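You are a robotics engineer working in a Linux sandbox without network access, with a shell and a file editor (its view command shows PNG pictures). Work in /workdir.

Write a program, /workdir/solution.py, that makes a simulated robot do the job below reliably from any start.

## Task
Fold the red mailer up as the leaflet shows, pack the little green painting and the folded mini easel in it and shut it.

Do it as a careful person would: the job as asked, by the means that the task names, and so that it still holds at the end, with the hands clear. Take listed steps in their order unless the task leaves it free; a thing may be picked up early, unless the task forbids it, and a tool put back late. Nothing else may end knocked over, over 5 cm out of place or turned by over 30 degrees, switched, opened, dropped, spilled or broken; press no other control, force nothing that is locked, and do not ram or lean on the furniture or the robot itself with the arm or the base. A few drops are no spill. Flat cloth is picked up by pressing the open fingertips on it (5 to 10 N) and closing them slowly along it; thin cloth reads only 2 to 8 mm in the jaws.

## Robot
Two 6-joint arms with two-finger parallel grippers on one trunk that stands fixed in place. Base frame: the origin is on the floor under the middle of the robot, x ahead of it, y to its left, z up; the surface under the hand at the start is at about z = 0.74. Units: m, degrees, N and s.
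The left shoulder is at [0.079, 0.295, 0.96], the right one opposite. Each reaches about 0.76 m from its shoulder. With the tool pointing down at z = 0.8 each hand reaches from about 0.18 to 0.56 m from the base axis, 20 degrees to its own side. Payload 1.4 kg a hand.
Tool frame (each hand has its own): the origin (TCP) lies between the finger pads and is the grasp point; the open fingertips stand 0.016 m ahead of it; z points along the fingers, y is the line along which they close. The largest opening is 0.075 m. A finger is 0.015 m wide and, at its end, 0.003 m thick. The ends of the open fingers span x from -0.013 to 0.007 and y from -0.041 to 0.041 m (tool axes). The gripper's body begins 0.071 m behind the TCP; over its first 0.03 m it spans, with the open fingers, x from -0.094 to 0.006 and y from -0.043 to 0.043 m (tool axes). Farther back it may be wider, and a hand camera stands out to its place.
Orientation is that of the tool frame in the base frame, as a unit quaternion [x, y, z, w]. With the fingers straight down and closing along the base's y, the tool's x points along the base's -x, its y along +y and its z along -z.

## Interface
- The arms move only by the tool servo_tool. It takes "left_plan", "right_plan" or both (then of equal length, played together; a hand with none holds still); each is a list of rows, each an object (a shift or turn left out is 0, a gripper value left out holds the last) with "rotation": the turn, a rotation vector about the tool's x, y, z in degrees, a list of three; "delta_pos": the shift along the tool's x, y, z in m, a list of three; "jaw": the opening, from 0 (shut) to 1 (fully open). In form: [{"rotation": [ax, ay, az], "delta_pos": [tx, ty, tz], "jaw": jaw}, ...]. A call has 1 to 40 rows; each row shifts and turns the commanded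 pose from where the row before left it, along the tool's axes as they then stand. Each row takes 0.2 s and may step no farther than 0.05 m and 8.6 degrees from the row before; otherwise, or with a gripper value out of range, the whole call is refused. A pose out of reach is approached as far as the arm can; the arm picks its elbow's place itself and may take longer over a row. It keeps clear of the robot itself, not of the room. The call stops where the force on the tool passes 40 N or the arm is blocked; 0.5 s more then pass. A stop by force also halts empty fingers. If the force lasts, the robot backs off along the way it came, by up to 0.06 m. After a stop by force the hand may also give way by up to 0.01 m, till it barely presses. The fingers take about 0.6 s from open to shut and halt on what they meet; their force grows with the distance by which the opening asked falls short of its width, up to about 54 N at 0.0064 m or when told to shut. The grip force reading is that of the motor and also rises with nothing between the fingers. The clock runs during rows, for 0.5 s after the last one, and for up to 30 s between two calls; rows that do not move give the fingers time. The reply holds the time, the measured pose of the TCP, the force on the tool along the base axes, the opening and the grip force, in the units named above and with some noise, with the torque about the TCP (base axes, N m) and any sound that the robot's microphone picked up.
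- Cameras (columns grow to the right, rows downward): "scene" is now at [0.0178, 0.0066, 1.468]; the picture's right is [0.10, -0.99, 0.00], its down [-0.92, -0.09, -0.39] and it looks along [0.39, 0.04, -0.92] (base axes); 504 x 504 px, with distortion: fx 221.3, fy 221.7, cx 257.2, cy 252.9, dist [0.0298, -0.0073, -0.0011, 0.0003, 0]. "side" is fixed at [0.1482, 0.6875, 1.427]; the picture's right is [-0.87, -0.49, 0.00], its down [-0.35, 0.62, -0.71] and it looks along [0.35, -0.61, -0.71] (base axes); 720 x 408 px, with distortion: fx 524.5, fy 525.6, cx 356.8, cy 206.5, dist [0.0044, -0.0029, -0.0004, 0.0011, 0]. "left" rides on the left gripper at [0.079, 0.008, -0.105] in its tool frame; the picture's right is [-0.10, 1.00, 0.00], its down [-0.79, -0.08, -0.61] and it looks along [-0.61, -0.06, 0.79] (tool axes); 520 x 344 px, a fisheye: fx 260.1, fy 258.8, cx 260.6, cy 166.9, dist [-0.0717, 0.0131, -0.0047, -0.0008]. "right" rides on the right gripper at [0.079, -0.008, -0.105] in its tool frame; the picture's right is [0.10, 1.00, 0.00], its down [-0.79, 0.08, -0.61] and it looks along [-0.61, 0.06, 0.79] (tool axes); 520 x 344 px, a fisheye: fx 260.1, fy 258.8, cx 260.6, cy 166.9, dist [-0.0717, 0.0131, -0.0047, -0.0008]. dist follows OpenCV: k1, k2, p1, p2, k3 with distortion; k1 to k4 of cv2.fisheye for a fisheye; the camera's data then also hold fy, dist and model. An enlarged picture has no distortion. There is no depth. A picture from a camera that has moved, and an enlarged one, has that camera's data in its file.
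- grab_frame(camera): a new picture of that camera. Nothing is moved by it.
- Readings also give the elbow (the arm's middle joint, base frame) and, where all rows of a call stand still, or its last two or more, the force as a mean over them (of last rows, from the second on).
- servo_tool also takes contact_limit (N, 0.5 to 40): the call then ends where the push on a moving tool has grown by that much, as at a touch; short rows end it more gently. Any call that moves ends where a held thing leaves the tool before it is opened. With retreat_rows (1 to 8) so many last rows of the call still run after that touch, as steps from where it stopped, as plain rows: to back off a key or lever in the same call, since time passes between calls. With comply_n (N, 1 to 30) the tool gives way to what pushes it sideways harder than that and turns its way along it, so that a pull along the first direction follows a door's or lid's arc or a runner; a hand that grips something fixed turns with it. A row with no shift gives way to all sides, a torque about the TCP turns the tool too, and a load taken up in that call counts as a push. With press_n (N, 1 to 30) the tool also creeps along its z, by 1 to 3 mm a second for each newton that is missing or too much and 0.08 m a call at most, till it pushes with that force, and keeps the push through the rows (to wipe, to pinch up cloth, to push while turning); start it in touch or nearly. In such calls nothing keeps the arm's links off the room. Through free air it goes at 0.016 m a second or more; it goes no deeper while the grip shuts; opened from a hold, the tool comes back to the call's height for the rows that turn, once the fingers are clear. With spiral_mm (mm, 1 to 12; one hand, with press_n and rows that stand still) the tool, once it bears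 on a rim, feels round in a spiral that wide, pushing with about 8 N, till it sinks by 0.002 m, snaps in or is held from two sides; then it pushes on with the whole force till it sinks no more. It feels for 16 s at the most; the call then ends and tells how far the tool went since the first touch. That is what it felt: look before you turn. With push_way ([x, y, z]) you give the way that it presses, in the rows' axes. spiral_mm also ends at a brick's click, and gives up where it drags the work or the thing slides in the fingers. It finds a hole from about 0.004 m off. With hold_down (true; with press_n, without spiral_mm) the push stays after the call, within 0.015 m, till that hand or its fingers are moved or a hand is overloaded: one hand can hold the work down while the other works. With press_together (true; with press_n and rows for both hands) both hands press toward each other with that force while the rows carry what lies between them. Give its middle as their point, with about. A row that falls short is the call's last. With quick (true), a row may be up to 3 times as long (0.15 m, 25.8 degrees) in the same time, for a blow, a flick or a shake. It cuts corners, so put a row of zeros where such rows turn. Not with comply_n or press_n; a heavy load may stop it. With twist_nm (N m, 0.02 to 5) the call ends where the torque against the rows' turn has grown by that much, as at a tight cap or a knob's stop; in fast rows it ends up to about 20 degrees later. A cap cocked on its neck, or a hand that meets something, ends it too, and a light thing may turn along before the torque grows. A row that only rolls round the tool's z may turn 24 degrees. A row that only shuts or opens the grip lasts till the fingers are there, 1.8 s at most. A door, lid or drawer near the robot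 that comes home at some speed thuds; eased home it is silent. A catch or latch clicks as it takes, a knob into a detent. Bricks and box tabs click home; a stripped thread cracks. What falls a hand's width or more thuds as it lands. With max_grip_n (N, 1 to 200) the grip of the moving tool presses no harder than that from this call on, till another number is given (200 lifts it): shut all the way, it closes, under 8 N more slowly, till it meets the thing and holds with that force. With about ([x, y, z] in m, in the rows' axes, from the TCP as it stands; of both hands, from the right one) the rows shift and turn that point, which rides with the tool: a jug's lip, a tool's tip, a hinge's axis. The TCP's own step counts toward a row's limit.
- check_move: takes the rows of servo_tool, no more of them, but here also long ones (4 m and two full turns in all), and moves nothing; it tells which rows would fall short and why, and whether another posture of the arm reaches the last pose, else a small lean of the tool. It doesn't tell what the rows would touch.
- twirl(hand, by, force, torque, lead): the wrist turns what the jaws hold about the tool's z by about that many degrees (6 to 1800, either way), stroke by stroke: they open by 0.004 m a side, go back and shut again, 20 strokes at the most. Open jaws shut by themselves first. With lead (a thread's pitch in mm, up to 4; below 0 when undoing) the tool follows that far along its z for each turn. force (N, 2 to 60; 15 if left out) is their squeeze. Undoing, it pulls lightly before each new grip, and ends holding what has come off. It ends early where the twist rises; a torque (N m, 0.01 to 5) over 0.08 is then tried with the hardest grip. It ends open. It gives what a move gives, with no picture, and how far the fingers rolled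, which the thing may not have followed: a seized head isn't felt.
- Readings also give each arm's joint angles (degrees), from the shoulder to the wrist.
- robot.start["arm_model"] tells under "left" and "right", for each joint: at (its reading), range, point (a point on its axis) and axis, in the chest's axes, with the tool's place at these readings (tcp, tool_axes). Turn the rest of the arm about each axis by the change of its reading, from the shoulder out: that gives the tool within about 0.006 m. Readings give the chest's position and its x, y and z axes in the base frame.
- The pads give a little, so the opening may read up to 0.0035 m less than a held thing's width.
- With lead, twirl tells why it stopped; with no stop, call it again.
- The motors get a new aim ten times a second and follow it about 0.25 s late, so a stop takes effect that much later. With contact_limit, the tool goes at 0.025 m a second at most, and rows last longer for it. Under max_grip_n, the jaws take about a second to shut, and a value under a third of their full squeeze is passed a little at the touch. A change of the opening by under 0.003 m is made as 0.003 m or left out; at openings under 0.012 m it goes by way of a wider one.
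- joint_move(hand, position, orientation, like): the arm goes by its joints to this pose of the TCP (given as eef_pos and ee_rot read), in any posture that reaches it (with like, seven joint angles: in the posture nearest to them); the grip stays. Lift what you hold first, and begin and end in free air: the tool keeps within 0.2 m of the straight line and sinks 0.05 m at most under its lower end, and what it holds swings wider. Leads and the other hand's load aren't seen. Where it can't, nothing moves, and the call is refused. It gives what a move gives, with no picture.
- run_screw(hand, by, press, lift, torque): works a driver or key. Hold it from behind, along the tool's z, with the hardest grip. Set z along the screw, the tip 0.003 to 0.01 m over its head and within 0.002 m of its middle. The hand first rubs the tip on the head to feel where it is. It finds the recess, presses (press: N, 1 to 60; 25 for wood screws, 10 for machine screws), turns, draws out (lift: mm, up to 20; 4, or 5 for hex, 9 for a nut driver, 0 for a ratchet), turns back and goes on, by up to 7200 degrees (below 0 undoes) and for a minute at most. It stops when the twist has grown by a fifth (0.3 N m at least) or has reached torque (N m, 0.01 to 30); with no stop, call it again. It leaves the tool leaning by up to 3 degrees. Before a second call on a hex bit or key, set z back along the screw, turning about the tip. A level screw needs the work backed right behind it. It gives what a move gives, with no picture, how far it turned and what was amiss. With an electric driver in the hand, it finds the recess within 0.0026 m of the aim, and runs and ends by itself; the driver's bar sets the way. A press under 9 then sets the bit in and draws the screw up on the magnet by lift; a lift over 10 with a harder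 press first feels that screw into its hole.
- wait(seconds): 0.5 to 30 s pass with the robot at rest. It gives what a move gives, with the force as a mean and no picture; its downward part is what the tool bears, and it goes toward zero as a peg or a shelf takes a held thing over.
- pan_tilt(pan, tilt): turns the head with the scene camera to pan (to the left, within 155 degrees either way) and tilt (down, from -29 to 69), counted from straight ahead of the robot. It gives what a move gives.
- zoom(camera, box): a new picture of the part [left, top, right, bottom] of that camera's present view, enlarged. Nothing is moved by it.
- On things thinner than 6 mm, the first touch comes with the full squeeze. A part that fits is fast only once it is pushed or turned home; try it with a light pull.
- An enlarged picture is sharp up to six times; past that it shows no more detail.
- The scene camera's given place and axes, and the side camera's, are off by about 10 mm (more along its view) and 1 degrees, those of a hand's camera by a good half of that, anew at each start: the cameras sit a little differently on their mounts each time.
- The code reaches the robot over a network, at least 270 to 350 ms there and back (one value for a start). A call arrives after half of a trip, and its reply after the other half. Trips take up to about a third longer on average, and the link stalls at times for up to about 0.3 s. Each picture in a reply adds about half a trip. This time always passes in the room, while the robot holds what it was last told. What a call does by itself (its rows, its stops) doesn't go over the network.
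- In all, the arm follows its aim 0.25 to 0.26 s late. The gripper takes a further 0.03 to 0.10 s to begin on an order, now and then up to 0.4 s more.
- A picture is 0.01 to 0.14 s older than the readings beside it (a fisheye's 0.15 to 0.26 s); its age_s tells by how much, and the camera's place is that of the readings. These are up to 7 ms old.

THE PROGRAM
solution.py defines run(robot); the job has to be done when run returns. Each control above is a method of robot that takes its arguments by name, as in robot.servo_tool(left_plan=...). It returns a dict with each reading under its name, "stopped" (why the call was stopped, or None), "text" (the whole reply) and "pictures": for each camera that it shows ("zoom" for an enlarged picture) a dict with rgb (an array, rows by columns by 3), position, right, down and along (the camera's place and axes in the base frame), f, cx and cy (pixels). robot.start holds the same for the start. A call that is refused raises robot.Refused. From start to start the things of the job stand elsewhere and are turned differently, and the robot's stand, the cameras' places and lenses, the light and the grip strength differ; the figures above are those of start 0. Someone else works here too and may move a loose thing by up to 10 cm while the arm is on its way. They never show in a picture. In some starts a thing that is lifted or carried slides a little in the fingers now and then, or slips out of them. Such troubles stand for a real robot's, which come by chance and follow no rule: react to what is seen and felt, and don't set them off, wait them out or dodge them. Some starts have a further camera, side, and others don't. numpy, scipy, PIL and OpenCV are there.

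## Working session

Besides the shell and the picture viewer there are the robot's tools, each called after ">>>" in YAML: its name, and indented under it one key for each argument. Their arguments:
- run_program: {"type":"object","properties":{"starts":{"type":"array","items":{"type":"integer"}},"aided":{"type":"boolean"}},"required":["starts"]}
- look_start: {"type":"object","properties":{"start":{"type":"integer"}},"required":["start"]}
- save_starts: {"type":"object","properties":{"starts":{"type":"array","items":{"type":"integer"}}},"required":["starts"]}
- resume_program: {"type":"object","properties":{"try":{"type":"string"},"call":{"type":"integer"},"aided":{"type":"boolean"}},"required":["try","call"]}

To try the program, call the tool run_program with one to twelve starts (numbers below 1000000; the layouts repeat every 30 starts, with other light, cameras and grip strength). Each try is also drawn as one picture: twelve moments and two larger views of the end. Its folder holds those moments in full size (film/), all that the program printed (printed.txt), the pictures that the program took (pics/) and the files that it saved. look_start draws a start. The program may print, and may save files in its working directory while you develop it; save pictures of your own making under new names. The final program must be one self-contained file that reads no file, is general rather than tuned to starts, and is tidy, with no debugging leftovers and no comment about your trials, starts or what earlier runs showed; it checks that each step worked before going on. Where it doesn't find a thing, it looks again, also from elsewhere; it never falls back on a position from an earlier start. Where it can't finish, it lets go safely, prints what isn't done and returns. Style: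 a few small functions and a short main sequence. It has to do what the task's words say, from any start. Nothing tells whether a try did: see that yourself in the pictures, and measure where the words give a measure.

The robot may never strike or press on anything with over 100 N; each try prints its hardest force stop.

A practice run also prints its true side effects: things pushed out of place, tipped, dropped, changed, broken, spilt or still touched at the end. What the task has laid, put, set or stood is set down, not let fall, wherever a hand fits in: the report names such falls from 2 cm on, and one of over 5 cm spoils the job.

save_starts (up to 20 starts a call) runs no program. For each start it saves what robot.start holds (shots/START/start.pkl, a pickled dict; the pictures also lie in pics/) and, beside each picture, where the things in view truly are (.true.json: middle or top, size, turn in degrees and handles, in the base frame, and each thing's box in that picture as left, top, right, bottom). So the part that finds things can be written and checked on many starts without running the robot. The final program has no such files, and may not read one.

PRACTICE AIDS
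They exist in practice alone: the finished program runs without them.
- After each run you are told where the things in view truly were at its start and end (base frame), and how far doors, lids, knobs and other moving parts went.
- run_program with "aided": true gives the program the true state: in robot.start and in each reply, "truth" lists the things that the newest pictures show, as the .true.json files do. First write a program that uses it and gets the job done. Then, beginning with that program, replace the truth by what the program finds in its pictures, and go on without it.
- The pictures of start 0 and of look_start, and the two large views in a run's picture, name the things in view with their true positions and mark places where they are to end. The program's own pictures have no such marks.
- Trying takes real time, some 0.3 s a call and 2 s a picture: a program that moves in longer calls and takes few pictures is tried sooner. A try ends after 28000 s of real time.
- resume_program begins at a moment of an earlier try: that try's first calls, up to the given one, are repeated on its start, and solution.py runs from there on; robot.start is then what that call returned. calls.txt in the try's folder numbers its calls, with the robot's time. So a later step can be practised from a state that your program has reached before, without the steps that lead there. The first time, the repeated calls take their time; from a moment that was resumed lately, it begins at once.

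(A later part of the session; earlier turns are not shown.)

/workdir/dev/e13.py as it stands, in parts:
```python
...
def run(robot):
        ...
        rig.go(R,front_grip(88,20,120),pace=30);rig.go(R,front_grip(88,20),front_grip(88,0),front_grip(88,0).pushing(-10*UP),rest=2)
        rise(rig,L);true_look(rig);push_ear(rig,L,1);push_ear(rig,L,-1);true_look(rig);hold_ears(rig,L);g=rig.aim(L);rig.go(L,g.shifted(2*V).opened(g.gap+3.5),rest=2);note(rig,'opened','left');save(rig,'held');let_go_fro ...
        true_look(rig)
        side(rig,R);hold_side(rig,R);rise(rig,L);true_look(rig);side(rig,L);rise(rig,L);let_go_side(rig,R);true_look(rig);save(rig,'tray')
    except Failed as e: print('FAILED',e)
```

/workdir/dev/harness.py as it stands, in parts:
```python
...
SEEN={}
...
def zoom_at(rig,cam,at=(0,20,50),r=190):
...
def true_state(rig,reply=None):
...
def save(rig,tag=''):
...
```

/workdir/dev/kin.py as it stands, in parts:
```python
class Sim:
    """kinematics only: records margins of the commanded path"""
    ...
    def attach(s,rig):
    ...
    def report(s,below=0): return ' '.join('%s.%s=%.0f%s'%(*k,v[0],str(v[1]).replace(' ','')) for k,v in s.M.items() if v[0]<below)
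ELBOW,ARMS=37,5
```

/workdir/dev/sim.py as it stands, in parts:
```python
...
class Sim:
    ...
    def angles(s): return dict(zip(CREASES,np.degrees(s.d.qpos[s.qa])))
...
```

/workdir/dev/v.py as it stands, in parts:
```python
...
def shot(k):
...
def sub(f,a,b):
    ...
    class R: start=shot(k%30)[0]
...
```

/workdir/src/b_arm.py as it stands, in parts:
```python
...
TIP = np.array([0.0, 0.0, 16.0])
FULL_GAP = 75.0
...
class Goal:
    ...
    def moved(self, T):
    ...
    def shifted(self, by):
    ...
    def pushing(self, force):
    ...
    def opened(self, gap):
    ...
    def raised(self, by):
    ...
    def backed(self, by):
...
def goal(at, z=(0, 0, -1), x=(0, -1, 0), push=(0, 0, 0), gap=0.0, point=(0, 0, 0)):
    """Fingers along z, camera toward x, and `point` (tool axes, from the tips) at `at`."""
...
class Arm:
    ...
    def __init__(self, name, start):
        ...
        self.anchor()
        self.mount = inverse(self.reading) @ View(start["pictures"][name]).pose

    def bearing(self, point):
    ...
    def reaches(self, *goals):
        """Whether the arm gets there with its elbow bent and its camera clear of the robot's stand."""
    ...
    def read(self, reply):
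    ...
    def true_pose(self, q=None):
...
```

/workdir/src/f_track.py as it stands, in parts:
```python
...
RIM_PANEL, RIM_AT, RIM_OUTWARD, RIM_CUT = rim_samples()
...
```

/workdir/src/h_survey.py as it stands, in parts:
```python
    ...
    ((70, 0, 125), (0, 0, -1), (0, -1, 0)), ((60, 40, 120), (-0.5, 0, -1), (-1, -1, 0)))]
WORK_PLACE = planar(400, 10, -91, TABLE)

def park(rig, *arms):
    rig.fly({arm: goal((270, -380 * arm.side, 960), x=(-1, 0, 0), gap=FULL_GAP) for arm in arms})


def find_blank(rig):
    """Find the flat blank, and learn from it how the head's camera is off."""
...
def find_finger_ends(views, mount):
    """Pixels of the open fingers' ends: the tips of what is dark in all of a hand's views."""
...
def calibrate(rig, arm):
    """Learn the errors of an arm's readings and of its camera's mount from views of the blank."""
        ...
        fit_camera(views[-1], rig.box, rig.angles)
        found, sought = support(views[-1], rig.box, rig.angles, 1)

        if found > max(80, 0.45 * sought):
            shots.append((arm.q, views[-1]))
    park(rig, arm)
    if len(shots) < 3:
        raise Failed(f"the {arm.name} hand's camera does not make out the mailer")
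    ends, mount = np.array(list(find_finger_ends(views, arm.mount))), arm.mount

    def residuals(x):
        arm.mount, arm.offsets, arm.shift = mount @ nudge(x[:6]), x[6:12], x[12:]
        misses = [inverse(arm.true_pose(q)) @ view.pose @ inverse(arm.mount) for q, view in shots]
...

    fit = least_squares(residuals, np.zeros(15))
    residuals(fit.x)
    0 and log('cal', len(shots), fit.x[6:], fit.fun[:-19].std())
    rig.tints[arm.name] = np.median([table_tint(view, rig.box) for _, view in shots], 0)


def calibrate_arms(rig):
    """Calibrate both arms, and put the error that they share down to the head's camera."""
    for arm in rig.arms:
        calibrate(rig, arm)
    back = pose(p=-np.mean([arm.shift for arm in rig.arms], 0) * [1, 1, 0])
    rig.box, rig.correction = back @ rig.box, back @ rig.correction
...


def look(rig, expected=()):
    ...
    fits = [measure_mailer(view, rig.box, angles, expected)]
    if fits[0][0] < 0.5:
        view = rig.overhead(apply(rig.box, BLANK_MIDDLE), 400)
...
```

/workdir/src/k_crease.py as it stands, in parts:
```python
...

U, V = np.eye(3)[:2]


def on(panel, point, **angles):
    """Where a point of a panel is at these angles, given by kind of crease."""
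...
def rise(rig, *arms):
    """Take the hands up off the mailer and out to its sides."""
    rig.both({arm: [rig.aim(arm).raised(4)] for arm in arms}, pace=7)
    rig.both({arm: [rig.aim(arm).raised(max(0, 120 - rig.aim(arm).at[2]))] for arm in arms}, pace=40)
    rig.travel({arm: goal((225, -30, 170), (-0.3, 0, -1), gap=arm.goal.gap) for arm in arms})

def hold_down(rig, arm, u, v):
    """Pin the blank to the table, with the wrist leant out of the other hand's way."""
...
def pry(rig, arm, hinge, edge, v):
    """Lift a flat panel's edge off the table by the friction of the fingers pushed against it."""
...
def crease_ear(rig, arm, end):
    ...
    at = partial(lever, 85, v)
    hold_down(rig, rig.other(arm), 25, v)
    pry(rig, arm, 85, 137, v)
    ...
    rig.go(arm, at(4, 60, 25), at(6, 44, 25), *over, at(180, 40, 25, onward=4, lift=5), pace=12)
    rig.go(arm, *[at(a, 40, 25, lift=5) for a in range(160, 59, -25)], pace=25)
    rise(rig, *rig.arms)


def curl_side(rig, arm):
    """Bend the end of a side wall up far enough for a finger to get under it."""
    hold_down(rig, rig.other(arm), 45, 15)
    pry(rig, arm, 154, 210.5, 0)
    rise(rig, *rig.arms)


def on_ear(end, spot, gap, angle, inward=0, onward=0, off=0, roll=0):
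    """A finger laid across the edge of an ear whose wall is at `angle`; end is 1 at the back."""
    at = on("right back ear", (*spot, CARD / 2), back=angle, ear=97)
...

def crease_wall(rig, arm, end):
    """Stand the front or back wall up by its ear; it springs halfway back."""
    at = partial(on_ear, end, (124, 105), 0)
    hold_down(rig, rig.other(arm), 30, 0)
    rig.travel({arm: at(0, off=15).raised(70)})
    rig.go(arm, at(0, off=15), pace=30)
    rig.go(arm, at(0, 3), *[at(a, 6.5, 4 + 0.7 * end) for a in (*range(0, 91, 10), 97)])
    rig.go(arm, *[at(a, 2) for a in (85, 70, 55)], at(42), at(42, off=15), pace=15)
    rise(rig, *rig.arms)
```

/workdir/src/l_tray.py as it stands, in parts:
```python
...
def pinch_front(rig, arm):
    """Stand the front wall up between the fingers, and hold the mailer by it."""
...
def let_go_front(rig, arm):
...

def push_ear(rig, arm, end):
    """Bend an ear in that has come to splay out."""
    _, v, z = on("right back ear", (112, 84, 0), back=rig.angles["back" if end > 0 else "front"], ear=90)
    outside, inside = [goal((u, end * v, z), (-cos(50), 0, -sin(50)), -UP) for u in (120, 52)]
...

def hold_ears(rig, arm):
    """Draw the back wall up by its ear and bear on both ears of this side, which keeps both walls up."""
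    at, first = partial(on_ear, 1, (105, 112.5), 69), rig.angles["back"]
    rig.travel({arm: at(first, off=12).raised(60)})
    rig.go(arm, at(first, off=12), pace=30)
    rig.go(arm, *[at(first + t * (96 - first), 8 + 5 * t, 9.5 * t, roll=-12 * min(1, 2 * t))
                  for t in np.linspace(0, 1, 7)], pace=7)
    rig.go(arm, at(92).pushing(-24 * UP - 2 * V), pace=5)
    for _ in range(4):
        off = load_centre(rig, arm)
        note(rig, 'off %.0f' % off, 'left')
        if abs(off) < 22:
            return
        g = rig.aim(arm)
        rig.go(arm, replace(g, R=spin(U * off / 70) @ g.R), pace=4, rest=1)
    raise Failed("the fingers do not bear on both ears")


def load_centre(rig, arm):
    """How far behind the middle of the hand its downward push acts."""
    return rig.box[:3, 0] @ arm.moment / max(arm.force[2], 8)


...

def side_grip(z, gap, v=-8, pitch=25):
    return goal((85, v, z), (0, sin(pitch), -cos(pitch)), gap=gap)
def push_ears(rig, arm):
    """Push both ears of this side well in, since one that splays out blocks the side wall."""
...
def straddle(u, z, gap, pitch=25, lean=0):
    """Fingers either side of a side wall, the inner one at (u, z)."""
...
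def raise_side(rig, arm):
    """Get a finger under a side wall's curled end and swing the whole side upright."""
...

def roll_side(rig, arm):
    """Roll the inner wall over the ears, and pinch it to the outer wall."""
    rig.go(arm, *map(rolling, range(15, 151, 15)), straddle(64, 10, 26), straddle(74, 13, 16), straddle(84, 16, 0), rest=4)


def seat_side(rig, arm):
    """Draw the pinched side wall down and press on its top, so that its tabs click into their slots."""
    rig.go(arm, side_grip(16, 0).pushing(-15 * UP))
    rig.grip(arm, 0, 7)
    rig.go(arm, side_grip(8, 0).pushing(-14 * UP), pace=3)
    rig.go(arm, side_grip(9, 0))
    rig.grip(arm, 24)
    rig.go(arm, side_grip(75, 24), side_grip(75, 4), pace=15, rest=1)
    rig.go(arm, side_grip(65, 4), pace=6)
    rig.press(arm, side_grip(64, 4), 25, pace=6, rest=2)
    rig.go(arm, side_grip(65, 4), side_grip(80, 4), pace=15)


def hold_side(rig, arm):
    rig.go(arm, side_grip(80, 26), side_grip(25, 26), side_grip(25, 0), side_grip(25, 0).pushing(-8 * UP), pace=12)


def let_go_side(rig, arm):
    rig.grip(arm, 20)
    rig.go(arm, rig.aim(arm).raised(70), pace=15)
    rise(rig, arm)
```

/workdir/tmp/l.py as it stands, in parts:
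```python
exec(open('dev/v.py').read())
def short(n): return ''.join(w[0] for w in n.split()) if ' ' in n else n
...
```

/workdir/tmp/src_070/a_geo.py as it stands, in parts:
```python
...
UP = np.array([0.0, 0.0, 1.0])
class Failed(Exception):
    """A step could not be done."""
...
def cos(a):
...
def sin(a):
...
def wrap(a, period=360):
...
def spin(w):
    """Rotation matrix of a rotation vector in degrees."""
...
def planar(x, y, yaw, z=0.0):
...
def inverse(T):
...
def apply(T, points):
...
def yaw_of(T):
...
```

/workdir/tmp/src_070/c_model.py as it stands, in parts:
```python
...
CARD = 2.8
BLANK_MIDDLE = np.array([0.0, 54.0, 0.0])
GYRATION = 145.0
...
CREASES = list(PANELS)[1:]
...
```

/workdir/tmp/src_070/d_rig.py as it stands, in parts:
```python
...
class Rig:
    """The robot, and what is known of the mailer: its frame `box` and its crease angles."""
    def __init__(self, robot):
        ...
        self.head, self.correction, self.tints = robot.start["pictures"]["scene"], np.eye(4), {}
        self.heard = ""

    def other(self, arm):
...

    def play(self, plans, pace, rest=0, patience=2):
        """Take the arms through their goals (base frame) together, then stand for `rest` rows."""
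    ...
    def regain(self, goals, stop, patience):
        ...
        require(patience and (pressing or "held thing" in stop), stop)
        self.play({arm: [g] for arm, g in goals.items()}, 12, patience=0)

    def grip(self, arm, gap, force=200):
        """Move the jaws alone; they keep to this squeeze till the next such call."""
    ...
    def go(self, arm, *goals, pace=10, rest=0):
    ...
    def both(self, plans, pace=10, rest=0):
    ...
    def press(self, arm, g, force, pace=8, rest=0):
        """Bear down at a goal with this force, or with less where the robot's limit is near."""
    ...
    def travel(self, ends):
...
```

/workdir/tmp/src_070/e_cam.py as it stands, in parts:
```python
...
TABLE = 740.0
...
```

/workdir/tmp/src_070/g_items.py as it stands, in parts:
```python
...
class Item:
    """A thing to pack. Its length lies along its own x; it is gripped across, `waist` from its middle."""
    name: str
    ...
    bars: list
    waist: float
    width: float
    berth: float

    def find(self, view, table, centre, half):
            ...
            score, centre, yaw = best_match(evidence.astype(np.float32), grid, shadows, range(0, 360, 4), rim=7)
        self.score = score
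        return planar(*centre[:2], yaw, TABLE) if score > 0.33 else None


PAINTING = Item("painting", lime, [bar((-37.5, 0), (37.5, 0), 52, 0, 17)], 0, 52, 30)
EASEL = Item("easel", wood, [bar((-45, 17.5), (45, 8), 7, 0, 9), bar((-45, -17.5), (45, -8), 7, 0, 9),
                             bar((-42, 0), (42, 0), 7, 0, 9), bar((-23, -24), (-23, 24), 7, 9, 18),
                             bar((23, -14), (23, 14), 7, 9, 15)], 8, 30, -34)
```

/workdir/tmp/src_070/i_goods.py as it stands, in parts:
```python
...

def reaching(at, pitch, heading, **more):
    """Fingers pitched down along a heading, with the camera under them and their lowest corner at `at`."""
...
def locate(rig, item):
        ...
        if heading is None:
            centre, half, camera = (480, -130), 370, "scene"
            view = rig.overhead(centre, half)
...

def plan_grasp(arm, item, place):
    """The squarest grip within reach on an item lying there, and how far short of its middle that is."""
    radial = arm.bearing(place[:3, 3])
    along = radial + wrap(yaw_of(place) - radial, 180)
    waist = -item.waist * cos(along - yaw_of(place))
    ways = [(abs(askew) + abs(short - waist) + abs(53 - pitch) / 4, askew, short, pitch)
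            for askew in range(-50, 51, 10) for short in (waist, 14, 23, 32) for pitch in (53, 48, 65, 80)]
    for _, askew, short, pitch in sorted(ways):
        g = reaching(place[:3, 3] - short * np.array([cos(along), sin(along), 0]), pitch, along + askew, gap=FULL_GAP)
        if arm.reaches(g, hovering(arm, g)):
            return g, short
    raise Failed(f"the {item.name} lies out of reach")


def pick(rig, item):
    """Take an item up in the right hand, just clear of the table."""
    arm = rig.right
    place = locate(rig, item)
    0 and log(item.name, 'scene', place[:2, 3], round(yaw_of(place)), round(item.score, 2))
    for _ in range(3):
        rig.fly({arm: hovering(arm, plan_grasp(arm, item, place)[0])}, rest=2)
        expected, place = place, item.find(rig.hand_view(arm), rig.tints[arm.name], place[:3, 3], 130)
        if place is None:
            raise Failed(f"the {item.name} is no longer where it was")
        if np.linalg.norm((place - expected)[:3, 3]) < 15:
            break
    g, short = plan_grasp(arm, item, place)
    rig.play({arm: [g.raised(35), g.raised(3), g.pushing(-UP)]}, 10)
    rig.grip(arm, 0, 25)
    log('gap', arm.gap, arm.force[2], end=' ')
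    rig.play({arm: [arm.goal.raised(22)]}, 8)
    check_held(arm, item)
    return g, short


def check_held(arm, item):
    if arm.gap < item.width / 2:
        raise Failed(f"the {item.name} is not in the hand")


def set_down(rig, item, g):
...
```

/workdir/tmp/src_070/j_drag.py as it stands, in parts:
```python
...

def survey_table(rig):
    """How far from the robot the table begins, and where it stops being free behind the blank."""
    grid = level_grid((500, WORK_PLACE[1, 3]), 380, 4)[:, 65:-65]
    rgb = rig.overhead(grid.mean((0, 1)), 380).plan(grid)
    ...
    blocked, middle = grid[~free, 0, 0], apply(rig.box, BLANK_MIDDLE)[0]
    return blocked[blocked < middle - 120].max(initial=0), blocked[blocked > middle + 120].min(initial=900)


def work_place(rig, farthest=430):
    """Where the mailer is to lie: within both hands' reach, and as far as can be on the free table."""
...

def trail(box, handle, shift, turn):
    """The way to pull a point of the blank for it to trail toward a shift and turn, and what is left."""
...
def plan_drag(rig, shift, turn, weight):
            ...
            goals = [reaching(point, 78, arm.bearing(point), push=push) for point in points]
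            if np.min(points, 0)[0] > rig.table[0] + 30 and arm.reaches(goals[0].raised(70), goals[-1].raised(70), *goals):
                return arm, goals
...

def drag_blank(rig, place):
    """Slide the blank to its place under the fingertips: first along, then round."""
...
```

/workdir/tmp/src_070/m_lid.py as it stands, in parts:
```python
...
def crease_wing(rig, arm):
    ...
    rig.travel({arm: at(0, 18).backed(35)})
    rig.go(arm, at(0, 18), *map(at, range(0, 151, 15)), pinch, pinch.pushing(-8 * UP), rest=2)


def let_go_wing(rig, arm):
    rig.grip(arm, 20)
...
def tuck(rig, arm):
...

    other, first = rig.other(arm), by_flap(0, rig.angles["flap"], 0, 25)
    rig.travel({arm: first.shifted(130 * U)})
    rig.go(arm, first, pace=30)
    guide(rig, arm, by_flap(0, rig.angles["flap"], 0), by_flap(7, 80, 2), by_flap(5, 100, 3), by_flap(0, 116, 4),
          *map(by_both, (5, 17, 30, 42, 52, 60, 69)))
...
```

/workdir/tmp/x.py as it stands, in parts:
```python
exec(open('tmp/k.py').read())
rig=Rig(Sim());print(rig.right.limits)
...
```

View /workdir/tmp/a.png

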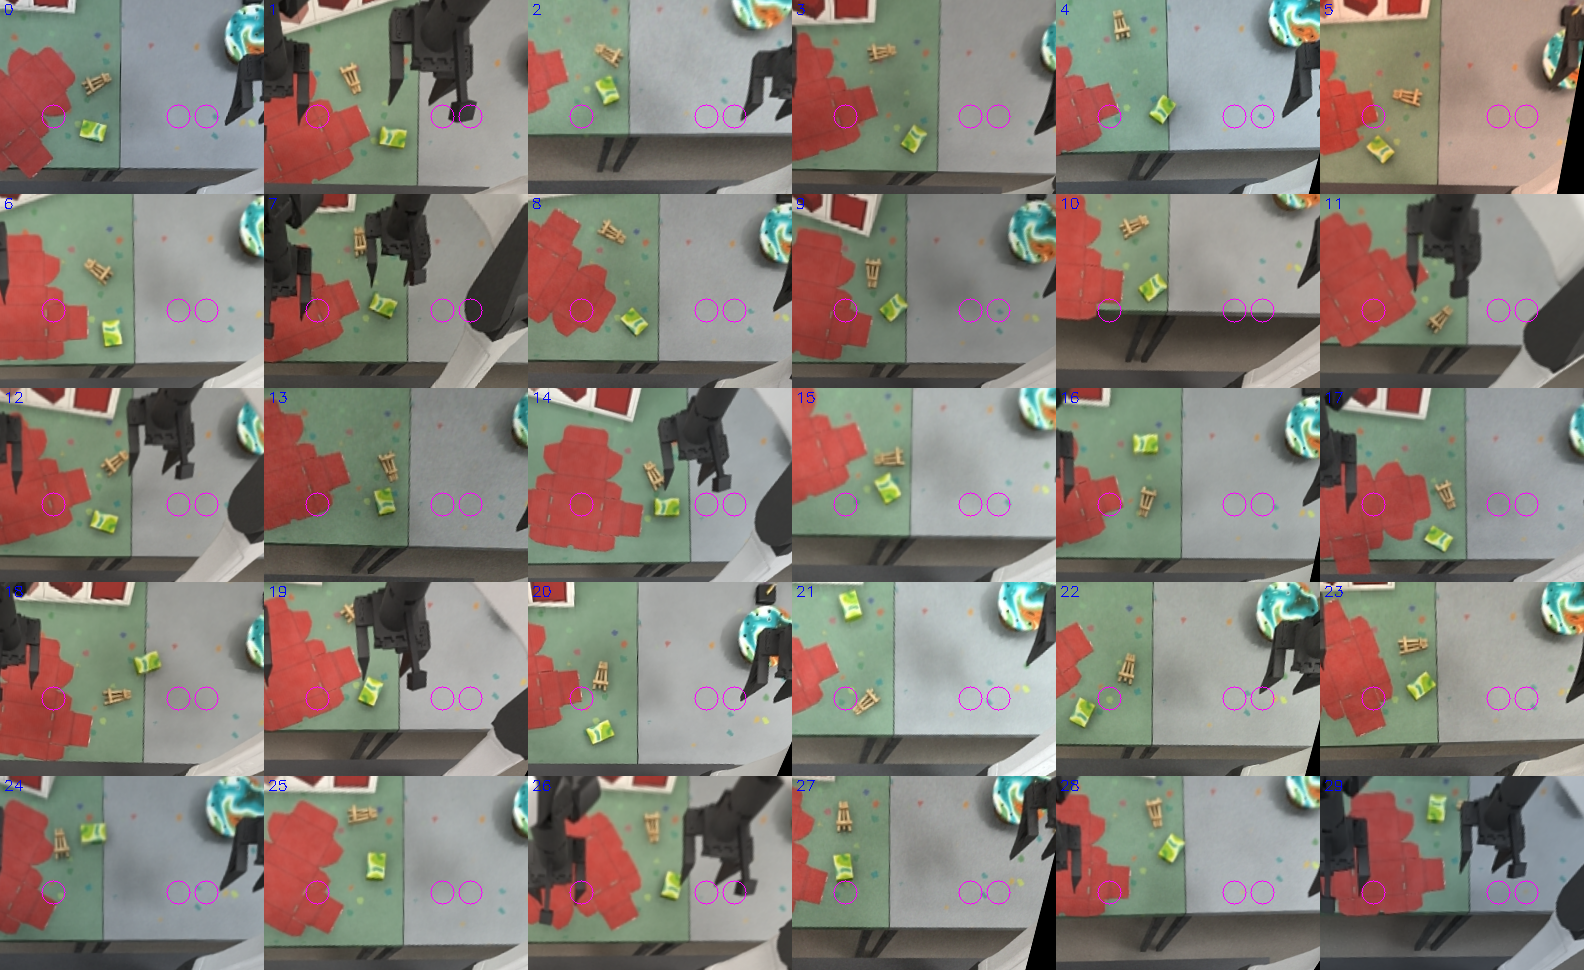

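```bash
cd /workdir; cp -r src tmp/src_090; cat > tmp/p.py <<'E'
exec(open('dev/v.py').read())
def cut(f,a,b,new):
    s=open(f).read();i=s.index(a);j=s.index(b,i) if b else len(s);open(f,'w').write(s[:i]+new+s[j:])
# rig
sub('src/d_rig.py','rest=0, patience=2)','rest=0, patience=4)')
sub('src/d_rig.py','12, patience=0)','12, patience=patience - 1)')
sub('src/d_rig.py','''        self.heard = ""
''','''        self.heard, self.near, self.far = "", 0, 0
''')
sub('src/b_arm.py','self.mount = inverse(','self.mount = self.given_mount = inverse(')
sub('src/h_survey.py','ends, mount = np.array(list(find_finger_ends(views, arm.mount))), arm.mount','ends = np.array(list(find_finger_ends(views, arm.given_mount)))')
sub('src/h_survey.py','= mount @ nudge','= arm.given_mount @ nudge')
sub('src/h_survey.py','(270, -380 * arm.side, 960)','(255, -425 * arm.side, 960)')
sub('src/h_survey.py','''    fit = least_squares(residuals, np.zeros(15))
    residuals(fit.x)
    0 and log('cal', len(shots), fit.x[6:], fit.fun[:-19].std())
''','''    residuals(least_squares(residuals, np.zeros(15)).x)
''')
sub('src/h_survey.py','''rig.angles, 1)

''','''rig.angles, 1)
''')
sub('src/h_survey.py','''    for arm in rig.arms:
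        calibrate(rig, arm)
''','''    look(rig)
    before = apply(rig.box, RIM_AT)
    for arm in rig.arms:
        calibrate(rig, arm)
    look(rig)
    require(np.abs(apply(rig.box, RIM_AT) - before).max() < 4, "the mailer does not lie still")
''')
sub('src/h_survey.py','''    if len(shots) < 3:
        raise Failed(f"the {arm.name} hand's camera does not make out the mailer")
''','''    require(len(shots) >= 3, f"the {arm.name} hand's camera does not make out the mailer")
''')
sub('src/h_survey.py','fits[0][0] < 0.5','fits[0][0] < 0.6')
open('src/h_survey.py','a').write('''

def confirm(rig, expected, share=0.7):
    look(rig, expected)
    for name, angle in expected.items():
        require(rig.angles[name] > share * angle, f"the mailer's {name} panel is not folded")
''')
# items
sub('src/g_items.py','''it is gripped across, `waist` from its middle."""''','''it is gripped across, at the first x of `holds` in reach."""''')
sub('src/g_items.py','''    waist: float
    width: float
''','''    holds: tuple
''')
sub('src/g_items.py','17)], 0, 52, 30)','17)], (0, 14, -14, 30, -30), 28)')
sub('src/g_items.py','15)], 8, 30, -34)','15)], (-23, 23, -34, 34), -30)')
sub('src/g_items.py','        self.score = score\n','')
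cut('src/i_goods.py','def plan_grasp',None,'''def plan_grasp(arm, item, place):
    """The squarest grip within reach on an item lying there, and how far short of its middle that is.

    The best pitch is the one at which the hand will fit between the front wall and the lid."""
    radial = arm.bearing(place[:3, 3])
    along = radial + wrap(yaw_of(place) - radial, 180)
    shorts = [-hold * cos(along - yaw_of(place)) for hold in item.holds]
    ways = [(abs(askew) + 45 * rank + 15 * choice, askew, short, pitch)
            for askew in range(-50, 51, 10) for rank, short in enumerate(shorts)
            for choice, pitch in enumerate((np.interp(short, (-23, 0, 23, 34), (49, 53, 66, 73)), 55, 48, 65, 80))]
    for _, askew, short, pitch in sorted(ways):
        g = reaching(place[:3, 3] - short * np.array([cos(along), sin(along), 0]), pitch, along + askew, gap=FULL_GAP)
        if arm.reaches(g, hovering(arm, g)):
            return g, short
    raise Failed(f"the {item.name} lies out of reach")


def pick(rig, item):
    """Take an item up in the right hand; gives the hand's pitch, and how far short of the middle it grips."""
    arm = rig.right
    park(rig, arm)
    place = locate(rig, item)
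    for _ in range(3):
        rig.fly({arm: hovering(arm, plan_grasp(arm, item, place)[0])}, rest=2)
        expected, place = place, item.find(rig.hand_view(arm), rig.tints[arm.name], place[:3, 3], 130)
        require(place is not None, f"the {item.name} is no longer where it was")
        if np.linalg.norm((place - expected)[:3, 3]) < 15:
            break
    g, short = plan_grasp(arm, item, place)
    rig.play({arm: [g.raised(35), g.raised(3), g.pushing(-UP)]}, 10)
    rig.grip(arm, 0, 7)
    if arm.gap > 44:    # only sides that are parallel bear a hard squeeze
        rig.grip(arm, 0, 25)
    log(item.name, 'gap', arm.gap, 'short', short, 'f', arm.force[2], end=' ')
    rig.play({arm: [arm.goal.raised(CARRY)]}, 8)
    check_held(arm, item)
    return np.degrees(np.arcsin(-g.R[2, 2])), short


def check_held(arm, item):
    require(arm.gap > 15, f"the {item.name} is not in the hand")


def set_down(rig, arm, g):
    """Lower what the hand holds till it rests and draw the fingers off it; gives how far above g that was."""
    rig.play({arm: [g.raised(8), g.pushing(-3 * UP)]}, 10)
    height = apply(arm.true_pose(), TIP)[2] - g.at[2] if arm.gap > 15 else np.inf
    log('down', arm.gap, arm.force, apply(arm.true_pose(), TIP) - g.at)
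    rig.grip(arm, arm.gap + 8)
    rig.play({arm: [arm.goal.backed(25), arm.goal.backed(25).raised(70)]}, 15)
    return height


def put_aside(rig, item, y):
    """Lay an item down on the right, out of the way of the folding."""
    arm, spot = rig.right, (max(400, rig.near + 75), y, TABLE)
    pitch, short = pick(rig, item)
    g = reaching(spot, pitch, arm.bearing(spot)).shifted((-short, 0, 0))
    rig.fly({arm: g.raised(CARRY)})
    check_held(arm, item)
    set_down(rig, arm, g)


def pack(rig, item):
    arm = rig.right
    pitch, short = pick(rig, item)
    look(rig)

    def at(u, v, z):
        return reaching((u, min(v, 3 - short), z), pitch, 90).moved(rig.box)

    rig.fly({arm: at(160, 10, CARRY)})
    check_held(arm, item)
    rig.play({arm: [at(135, 10, 80), at(item.berth, 10, 77)]}, 25)
    check_held(arm, item)
    require(set_down(rig, arm, at(item.berth, 21, CARD)) < 8, f"the {item.name} does not lie in the mailer")
''')
sub('src/i_goods.py','''def reaching(''','''CARRY = 30.0


def reaching(''')
sub('src/i_goods.py','(480, -130), 370,','(480, -190), 410,')
# drag
sub('src/j_drag.py','''"""How far from the robot the table begins, and where it stops being free behind the blank."""
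''','''"""See how far from the robot the table begins, and where it stops being free behind the blank."""
    park(rig, *rig.arms)
''')
sub('src/j_drag.py','''    return blocked[blocked < middle - 120].max(initial=0), blocked[blocked > middle + 120].min(initial=900)''','''    rig.near = blocked[blocked < middle - 120].max(initial=rig.near)
    rig.far = blocked[blocked > middle + 120].min(initial=900)''')
cut('src/j_drag.py','def work_place','def trail','''def work_place(rig, farthest):
    """Where the mailer is to lie: within both hands' reach, and as far as can be on the free table."""
    place = WORK_PLACE.copy()
    place[0, 3] = np.clip(max(min(place[0, 3], rig.far - 300), rig.near + 108), 380, farthest)
    return place


''')
sub('src/j_drag.py','rig.table[0]','rig.near')
cut('src/j_drag.py','def drag_blank',None,'''def lies_at(rig, place, slack):
    return np.linalg.norm(np.r_[(place - rig.box)[:2, 3], wrap(yaw_of(place) - yaw_of(rig.box))] / (12, 16, 4)) < slack


def drag_blank(rig, place):
    """Slide the blank to its place under the fingertips: first along, then round."""
    weight, before = 8, np.inf
    for _ in range(20):
        park(rig, *rig.arms)
        look(rig)
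        if lies_at(rig, place, 1):
            return
        shift, turn = apply(place, BLANK_MIDDLE) - apply(rig.box, BLANK_MIDDLE), wrap(yaw_of(place) - yaw_of(rig.box))
        left = np.hypot(np.linalg.norm(shift), GYRATION * np.radians(turn))
        weight, before = min(14, weight + 2 * (left > 0.85 * before)), left
        arm, goals = plan_drag(rig, 1.25 * shift, 1.25 * turn * (np.linalg.norm(shift) < 70), weight)
        rig.fly({arm: goals[0].raised(70)})
        rig.play({arm: [goals[0].raised(6), replace(goals[0], push=-weight * UP)]}, 12)
        rig.play({arm: goals}, 20)
        log(f'{arm.name[0]}{weight}:{left:.0f}', end=' ')
        rig.play({arm: [goals[-1].raised(70)]}, 20)
    raise Failed("the mailer does not slide to where both hands can fold it")


def keep_in_reach(rig, farthest=412):
    if not lies_at(rig, work_place(rig, farthest), 2):
        drag_blank(rig, work_place(rig, farthest))
    rise(rig, *rig.arms)
''')
sub('src/h_survey.py','planar(400, 10, -91','planar(395, 10, -91')
# crease
sub('src/k_crease.py','''    rig.both({arm: [rig.aim(arm).raised(4)] for arm in arms}, pace=7)
    rig.both({arm: [rig.aim(arm).raised(max(0, 120 - rig.aim(arm).at[2]))] for arm in arms}, pace=40)
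''','''    low = [arm for arm in arms if rig.aim(arm).at[2] < 120]
    if low:
        rig.both({arm: [rig.aim(arm).raised(4)] for arm in low}, pace=7)
        rig.both({arm: [rig.aim(arm).raised(124 - rig.aim(arm).at[2])] for arm in low}, pace=40)
''')
sub('src/k_crease.py','''    hold_down(rig, rig.other(arm), 25, v)''','''    keep_in_reach(rig, *[FARTHEST] * (end < 0))
    hold_down(rig, rig.other(arm), 25, v)''')
sub('src/k_crease.py','keep_in_reach(rig, *[FARTHEST] * (end < 0))','keep_in_reach(rig, REACH if end > 0 else FRONT_REACH)')
sub('src/j_drag.py','farthest=412','farthest=REACH')
sub('src/j_drag.py','def survey_table','''REACH, FRONT_REACH = 412, 495    # how far off the mailer may lie: for all work, and for work on its front


def survey_table''')
sub('src/k_crease.py','''59, -25)], pace=25)
    rise(rig, *rig.arms)
''','''59, -25)], pace=25)
    rise(rig, *rig.arms)
    confirm(rig, {f"{arm.name} {ENDS[end]} ear": 91}, 0.85)
''')
sub('src/k_crease.py','U, V = np.eye(3)[:2]\n','U, V = np.eye(3)[:2]\nFRONT, BACK = -1, 1\nENDS = {FRONT: "front", BACK: "back"}\n')
sub('src/k_crease.py','REACH if end > 0 else','REACH if end == BACK else')
sub('src/k_crease.py','''    hold_down(rig, rig.other(arm), 45, 15)
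    pry(rig, arm, 154, 210.5, 0)
    rise(rig, *rig.arms)
''','''    keep_in_reach(rig)
    hold_down(rig, rig.other(arm), 45, 15)
    pry(rig, arm, 154, 210.5, 0)
    rise(rig, *rig.arms)
    confirm(rig, {arm.name + " inner": 13}, 0.55)
''')
sub('src/k_crease.py','''; end is 1 at the back."""''','''."""''')
s=open('src/l_tray.py').read();pe=s[s.index('def push_ear('):s.index('def hold_ears')];sub('src/l_tray.py',pe,'')
cut('src/k_crease.py','def crease_wall',None,pe.replace('"back" if end > 0 else "front"','ENDS[end]').replace('Bend an ear in that has come to splay out.','Bend an ear in again, if it has been borne on before and so may splay out.').replace('''    _, v, z =''','''    if (arm, end) not in rig.used_ears:
        rig.used_ears.add((arm, end))
        return
    _, v, z =''').replace('push_ear(','ready_ear(')+'''def crease_wall(rig, arm, end):
    """Stand the front or back wall up by its ear; it springs halfway back."""
    at = partial(on_ear, end, (124, 105), 0)
    keep_in_reach(rig)
    hold_down(rig, rig.other(arm), 30, 0)
    ready_ear(rig, arm, end)
    first = rig.angles[ENDS[end]]
    rig.travel({arm: at(first, off=15).raised(70)})
    rig.go(arm, at(first, off=15), pace=30)
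    rig.go(arm, at(first, 3), *[at(a, 6.5, 4.2 + 0.8 * end) for a in np.linspace(first, 92 + 5 * end, 11)])
    rig.go(arm, *[at(a, 2) for a in (82, 70, 55)], at(42), at(42, off=15), pace=15)
    rise(rig, *rig.arms)
    confirm(rig, {ENDS[end]: 39 - 4 * end})
''')
sub('src/d_rig.py','self.heard, self.near, self.far = "", 0, 0','self.heard, self.near, self.far, self.used_ears = "", 0, 0, set()')
# tray
cut('src/l_tray.py','def hold_ears','def side_grip','''def hold_ears(rig, arm):
    """Draw the back wall up by its ear and bear on both ears of this side, which keeps both walls up."""
    for end in ENDS:
        ready_ear(rig, arm, end)
    at, first = partial(on_ear, BACK, (102, 112.5), 69), rig.angles["back"]
    rig.travel({arm: at(first, off=12).raised(60)})
    rig.go(arm, at(first, off=12), pace=30)
    rig.go(arm, *[at(first + t * (97 - first), 8 + 5 * t, 9.5 * t, roll=-12 * min(1, 2 * t))
                  for t in np.linspace(0, 1, 7)], pace=7)
    rig.go(arm, at(92).shifted(-5 * V).pushing(-24 * UP - V), pace=5)
    for _ in range(5):
        off_middle = rig.box[:3, 0] @ arm.moment / max(arm.force[2], 8)
        log('off', off_middle, end=' ')
        g = rig.aim(arm)
        if abs(off_middle) < 22:
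            rig.go(arm, g.shifted(2 * V).pushing(-24 * UP).opened(g.gap + 3.5), rest=2)    # eases both walls to upright
            return
        rig.go(arm, replace(g, R=spin(U * off_middle / 70) @ g.R), pace=4, rest=1)
    raise Failed("the fingers do not bear on both ears")


''')
cut('src/l_tray.py','def roll_side','def hold_side','''def roll_side(rig, arm):
    """Roll the inner wall over the ears, and pinch it to the outer wall."""
    rig.go(arm, *map(rolling, range(15, 151, 15)), pace=12)
    rig.go(arm, straddle(64, 10, 26), straddle(74, 13, 16), straddle(84, 16, 0), rest=4)
    note(rig, 'rolled', arm.name)
    require(5 < arm.gap < 13, f"the {arm.name} inner wall does not come down")


def seat_side(rig, arm):
    """Stroke the pinched side wall down till its tabs click into their slots, and press on its top.

    A front or back wall that leans is in the way of that, so the other hand rocks them between strokes."""
    other = rig.other(arm)
    held = rig.aim(other)
    for rock, squeeze in ((0, 7), (7, 7), (-7, 7), (14, 12), (0, 12)):
        rig.both({arm: [side_grip(17, 0).pushing(-(squeeze + 7) * UP)], other: [held.shifted(rock * V)]})
        rig.grip(arm, 0, squeeze)
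        rig.both({arm: [rig.aim(arm).shifted(-3 * UP)], other: [held]}, pace=3)
        note(rig, 'stroke', arm.name)
        rig.go(arm, side_grip(14, 0))
        rig.grip(arm, 12)
        if "click" in rig.heard:
            break
        rig.go(arm, side_grip(20, 12))
        rig.grip(arm, 0)
    rig.go(arm, side_grip(14, 24), side_grip(75, 24), pace=15)
    require("click" in rig.heard, f"the tabs of the {arm.name} side wall do not click home")
    rig.go(arm, side_grip(75, 4), pace=15, rest=1)
    rig.go(arm, side_grip(65, 4), pace=6)
    rig.press(arm, side_grip(64, 4), 25, pace=6, rest=2)
    rig.go(arm, side_grip(65, 4), side_grip(80, 4), pace=15)


def fold_side(rig, arm):
    push_ears(rig, arm)
    raise_side(rig, arm)
    note(rig, 'raised', arm.name)
    rig.heard = ""
    roll_side(rig, arm)
    seat_side(rig, arm)
    rig.angles.update({f"{arm.name} {part}": 90 for part in ("front ear", "back ear", "outer", "top", "inner")})


''')
open('src/l_tray.py','a').write('''

def fold_first_side(rig):
    """Stand the front and back walls up, and lock them with the right side wall."""
    keep_in_reach(rig)
    hold_down(rig, rig.left, 45, 15)
    pinch_front(rig, rig.right)
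    rise(rig, rig.left)
    confirm(rig, {"front": 88})
    hold_ears(rig, rig.left)
    let_go_front(rig, rig.right)
    confirm(rig, {"back": 90, "front": 88}, 0.9)
    fold_side(rig, rig.right)


def fold_second_side(rig):
    hold_side(rig, rig.right)
    rise(rig, rig.left)
    confirm(rig, {"back": 90}, 0.9)
    fold_side(rig, rig.left)
    rise(rig, rig.left)
    let_go_side(rig, rig.right)
    confirm(rig, {"left outer": 90, "right outer": 90}, 0.9)
''')
# lid
sub('src/m_lid.py','''pinch.pushing(-8 * UP), rest=2)
''','''pinch.pushing(-8 * UP), rest=2)
    require(4 < arm.gap < 9, f"the {arm.name} wing is not folded onto the lid")
    rig.angles[arm.name + " wing"] = 103
''')
open('src/m_lid.py','a').write('''

def shut_lid(rig):
    left, right = rig.left, rig.right
    rise(rig, left, right)
    look(rig)
    hold_lid(rig, left)
    crease_wing(rig, right)
    let_go_lid(rig, left)
    look(rig)
    crease_wing(rig, left)
    let_go_wing(rig, right)
    note(rig, 'wings', 'scene')
    crease_flap(rig, right)
    confirm(rig, {"flap": 52}, 0.5)
    hold_top(rig, right)
    let_go_wing(rig, left)
    note(rig, 'ready', 'scene')
    tuck(rig, left)
    check_shut(rig)


def check_shut(rig):
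    """Look from above that nothing sticks out, and from the side that the lid stays down."""
    rig.angles.update(lid=90, flap=90)
    confirm(rig, {"flap": 90, "left wing": 90, "right wing": 90})
    rig.travel({rig.right: sideways((200, 0, 110), 40, gap=FULL_GAP)})
    rig.go(rig.right, rig.aim(rig.right), rest=2)
    rig.angles["lid"] = scan_crease(rig.hand_view(rig.right), rig.box, rig.angles, "lid")
    log('lid', rig.angles["lid"])
    require(rig.angles["lid"] > 83, "the lid does not stay shut")
''')
sub('src/m_lid.py','by_flap(0, rig.angles["flap"], 0, 25)','by_flap(0, 52, 0, 25)')
sub('src/m_lid.py','by_flap(0, rig.angles["flap"], 0)','by_flap(0, 52, 0)')
open('src/n_main.py','w').write('''

# ---------------------------------------------------------------- the job

def let_go(rig):
    """Set down or release whatever the hands hold, and take them away."""
    for arm in sorted(rig.arms, key=lambda arm: -arm.goal.push[2]):
        g = arm.goal
        if g.at[2] > TABLE + 165:
            continue
        if g.gap == 0 and arm.gap > 20:
            set_down(rig, arm, g.raised(TABLE + 4 - g.at[2]))
            continue
        rig.play({arm: [g.raised(3)]}, 7)
        rig.grip(arm, max(g.gap, 24))
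        rig.play({arm: [arm.goal.raised(6).backed(70), arm.goal.backed(70).raised(60)]}, 15)
    park(rig, *rig.arms)


def attempt(rig, step, *args, tries=3):
    """Do a step, which raises Failed unless it has worked; if so, let go, look again and retry."""
    for _ in range(tries - 1):
        try:
            return step(rig, *args)
        except Failed as complaint:
            print(f"Trying again: {complaint}.")
        let_go(rig)
        look(rig, rig.angles)
    return step(rig, *args)


def make_room(rig):
    find_blank(rig)
    attempt(rig, calibrate_arms)
    survey_table(rig)
    attempt(rig, put_aside, PAINTING, -480, tries=5)
    attempt(rig, put_aside, EASEL, -390, tries=5)
    survey_table(rig)
    attempt(rig, drag_blank, work_place(rig, FRONT_REACH))
    attempt(rig, calibrate_arms)


def fold_tray(rig):
    for end in (FRONT, BACK):
        for arm in rig.arms:
            attempt(rig, crease_ear, arm, end)
    for arm in rig.arms:
        attempt(rig, curl_side, arm)
    for end in (BACK, FRONT):
        attempt(rig, crease_wall, rig.right, end)
    attempt(rig, fold_first_side)
    attempt(rig, fold_second_side)


def pack_goods(rig):
    for item in (PAINTING, EASEL):
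        attempt(rig, pack, item, tries=5)


def run(robot):
    rig = Rig(robot)
    undone = ["folding the mailer", "packing the painting and the easel", "shutting the lid"]
    try:
        make_room(rig)
        for stage in (fold_tray, pack_goods, shut_lid):
            stage(rig)
            undone.pop(0)
    except Failed as complaint:
        print(f"Not done: {', '.join(undone)}, because {complaint}.")
    try:
        let_go(rig)
    except Failed as complaint:
        print(f"The hands could not be taken away, because {complaint}.")
''')
open('dev/v.py','a').write('''def cut(f,a,b,new):
    s=open(f).read();i=s.index(a);j=s.index(b,i) if b else len(s);open(f,'w').write(s[:i]+new+s[j:])
''')
E
python3 tmp/p.py; cat > dev/h2.py <<'E'
import sys,os
FALLBACK=True
_look=look
def look(rig,expected=()):
    tag=[f for f in (sys._getframe(i).f_code.co_name for i in (1,2)) if f!='confirm'][0]
    z=rig.robot.zoom;got=[]
    class P:
        def zoom(s,**k): got.append(z(**k));return got[-1]
    before=rig.box,dict(rig.angles);rob,rig.robot=rig.robot,P();err=None
    try: _look(rig,expected)
    except Failed as e: err=e
    rig.robot=rob;rig.cams={'scene':rig.head}
    rig.looks=getattr(rig,'looks',0)+1;A={};B=None;E=''
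    if got[-1].get('truth'):
        B,A,tilt=true_state(rig,got[-1])
        if tag=='calibrate_arms' or not hasattr(rig,'W0'): rig.W0=inverse(rig.correction)@rig.box@inverse(B)
        rig.W=rig.correction@rig.W0
        if tilt is not None:
            B=rig.W@B;D=inverse(B)@rig.box
            if np.abs(D[:2,3]).max()>2.5 or abs(yaw_of(D))>1.6 or tilt>1: E+=' ERR %.0f %.0f y%.0f t%d'%(*D[:2,3],yaw_of(D),tilt)
            if FALLBACK and np.abs(D[:2,3]).max()>5 and tag!='drag_blank': rig.box=B;E+=' FALLBACK'
        E+=''.join(' %s:%.0f/%.0f'%(short(n),rig.angles[n],A[n]) for n in A if abs(A[n]-rig.angles[n])>(3 if n in('front','back') else 12))
    pickle.dump((tag,[g['pictures']['zoom'] for g in got],rig.correction,before,dict(expected),(rig.box,dict(rig.angles)),(B,A)),open('look_%02d.pkl'%rig.looks,'wb'))
    D=inverse(before[0])@rig.box
    if tag not in('drag_blank','calibrate_arms'): print('#%d'%rig.looks,tag,'%.0f %.0f y%.0f'%(*D[:2,3],yaw_of(D)),'*'*(len(got)>1),' '.join('%s=%.0f'%(short(n),a) for n,a in rig.angles.items() if abs(a-before[1][n])>5),E,'| g %.0f %.0f f %.0f %.0f'%(rig.right.gap,rig.left.gap,FMAX.pop('r',0),FMAX.pop('l',0)))
    if err: raise err
def note(rig,tag,cam=None,**k):
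    hs=' '.join('%s%s f%s g%.1f'%(a.name[0].upper(),(rig.tip(a)-rig.aim(a).at).round().astype(int),(rig.box[:3,:3].T@a.force*[a.side,1,1]).round().astype(int),a.gap) for a in rig.arms)
    r=zoom_at(rig,cam,**k) if cam=='scene' else rig.robot.grab_frame(camera=cam)
    A=true_state(rig,r)[1] if r.get('truth') else {}
    print('  ',tag,' '.join('%s=%.0f'%(short(n),A[n]) for n in CREASES if n in A and abs(A[n]-SEEN.get(n,0))>(.9 if n in("front","back") else 3) and not SEEN.update({n:A[n]})),'|',re.sub(r'\[ +','[',re.sub(' +',' ',hs)))
def _saving(f):
    def g(rig,*a): save(rig,f.__name__);return f(rig,*a)
    return g
for _n in ('put_aside','fold_tray','crease_wall','fold_first_side','fold_second_side','pack_goods','shut_lid','tuck'): globals()[_n]=_saving(globals()[_n])
E
cat > tmp/k.py <<'E'
exec(open('dev/v.py').read())
exec(open('dev/kin.py').read())
require=lambda *a:0;ELBOW,ARMS=42,15
log=note=look=lambda *a,**k:0
scan_crease=Rig.hand_view=lambda *a:90
def confirm(rig,e,*a): rig.angles.update(e)
def keep_in_reach(rig,*a): rise(rig,*rig.arms)
ALL=lambda L,R:[(crease_ear,a,e) for a in (R,L) for e in (1,-1)]+[(curl_side,L),(curl_side,R),(crease_wall,R,1),(crease_wall,R,-1),(crease_wall,R,1),(crease_wall,R,-1),(fold_first_side,),(fold_second_side,),(shut_lid,),(let_go,)]
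def check(box,seq=ALL,below=0):
    s=Sim();rig=Rig(s);s.attach(rig);L,R=rig.left,rig.right;rig.box=planar(*box,740)
    park(rig,L,R);rise(rig,L,R)
    for f,*a in seq(L,R):
        s.step=f.__name__+(str(a[1]) if len(a)==2 and type(a[1])==int else '')
        try: f(rig,*a)
        except Failed as e: print(s.step,e);s.attach(rig)
    return s.report(below)
if len(sys.argv)>1:
    for b in eval(sys.argv[1]): print(b,check(b))
E
python3 tmp/k.py "[(378,10,-91),(430,10,-91)]"; cat > tmp/k2.py <<'E'
import sys;sys.argv=sys.argv[:1];exec(open('tmp/k.py').read())
for k in range(30):
    st,T=shot(k);s=Sim();rig=Rig(s);s.attach(rig);rig.box=planar(400,10,-91,740);out=''
    for item,n,y in ((PAINTING,'little green painting',-480),(EASEL,'folded mini easel',-390)):
        t=T.get(n)
        if not t: continue
        P=planar(*np.array(t['centre'][:2])*1000,t['yaw']+90,740);locate=lambda *a:P;item.find=lambda *a:P;rig.tints={'right':0}
        try:
            g,sh=plan_grasp(rig.right,item,P);out+=' %s short %.0f p%.0f ask %.0f'%(n[-5:],sh,np.degrees(np.arcsin(-g.R[2,2])),wrap(np.degrees(np.arctan2(g.R[1,2],g.R[0,2]))-yaw_of(P),180))+(' hold %.0f'%apply(inverse(P),g.at)[0])
            s.step='aside';put_aside(rig,item,y)
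            P=planar(400,y,rig.right.bearing(np.array([400,y]))+180*(k%2),740);s.step='pack';pack(rig,item)
        except Failed as e: out+=' FAIL %s'%e
    print(k,out,s.report())
E
python3 tmp/k2.py | cut -c1-230
```

```text
(378, 10, -91) 
(430, 10, -91) 
0  nting short 0 p53 ask -0 hold 5 easel short 23 p66 ask 0 hold -18 
1  nting short -0 p53 ask 0 hold -5 easel short -23 p49 ask 0 hold -28 
2  nting short 0 p53 ask 0 hold 5 easel short 23 p66 ask 0 hold -18 
3  nting short -0 p53 ask 0 hold -5 easel short -23 p49 ask -30 hold -27 aside.rstand=-8(231,-60,1)
4  nting short 0 p53 ask 0 hold 5 easel short 23 p48 ask 0 hold -19 aside.relbow=-1(54,266,36)
5  nting short 0 p53 ask 10 hold 5 easel short 23 p66 ask 0 hold -18 aside.rstand=-2(166,-65,34)
6  nting short -0 p53 ask 30 hold -4 easel short 23 p66 ask 0 hold -18 aside.rstand=-6(182,-72,1)
7  nting short -0 p53 ask 0 hold -5 easel short 23 p66 ask 0 hold -18 
8  nting short 0 p53 ask 0 hold 5 easel short -23 p49 ask -10 hold -27 aside.relbow=-6(77,260,37)
9  nting short -0 p53 ask 0 hold -5 easel short -23 p49 ask 0 hold -28 
10  nting short -0 p53 ask 0 hold -5 easel short 23 p48 ask 50 hold -20 
11  nting short 0 p53 ask 30 hold 4 easel short 23 p66 ask 0 hold -18 aside.relbow=-2(160,268,37)
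12  nting short -0 p53 ask 0 hold -5 easel short 23 p66 ask 0 hold -18 
13  nting short 0 p53 ask 0 hold 5 easel short -23 p49 ask 0 hold -28 
14  nting short -0 p53 ask 0 hold -5 easel short 23 p66 ask 0 hold -18 
15  nting short -0 p53 ask 0 hold -5 easel short 23 p66 ask 0 hold -18 
16  nting short -0 p53 ask -10 hold -5 easel short -23 p49 ask 0 hold -28 
17  nting short 0 p53 ask 0 hold 5 easel short -23 p49 ask 0 hold -28 
18  nting short 0 p53 ask 0 hold 5 easel short -23 p49 ask 0 hold -28 
19  nting short -0 p53 ask 0 hold -5 easel short 23 p48 ask 30 hold -19 aside.relbow=-2(100,249,37)
20  nting short -0 p53 ask 0 hold -5 easel short 23 p66 ask 0 hold -18 
21  nting short 30 p48 ask 0 hold -26 easel short -23 p49 ask 0 hold -28 aside.relbow=-4(20,253,36)
22  nting short 0 p53 ask -10 hold 5 easel short 23 p66 ask 0 hold -18 aside.rstand=-9(-56,-69,0)
23  nting short 0 p53 ask 0 hold 5 easel short -23 p49 ask 0 hold -28 
24  nting short 0 p53 ask 0 hold 5 easel short 23 p66 ask 0 hold -18 
25  nting short 0 p53 ask 0 hold 5 easel short -23 p49 ask -30 hold -27 aside.relbow=-2(97,237,37)
26  nting short 0 p53 ask 0 hold 5 easel short -23 p49 ask 0 hold -28 
27  nting short 0 p53 ask 0 hold 5 easel short 23 p55 ask 0 hold -18 aside.relbow=-6(10,206,36)
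28  nting short -0 p53 ask 0 hold -5 easel short -23 p49 ask 0 hold -28 
29  nting short -0 p53 ask 0 hold -5 easel short 23 p55 ask -30 hold -19 aside.relbow=-0(324,267,38)
```

```bash
cd /workdir; ./mk2 dev/h2.py && wc -l solution.py && python3 -m pyflakes solution.py 2>/dev/null | grep -v redefinition | head
```

```text
1637 solution.py
```

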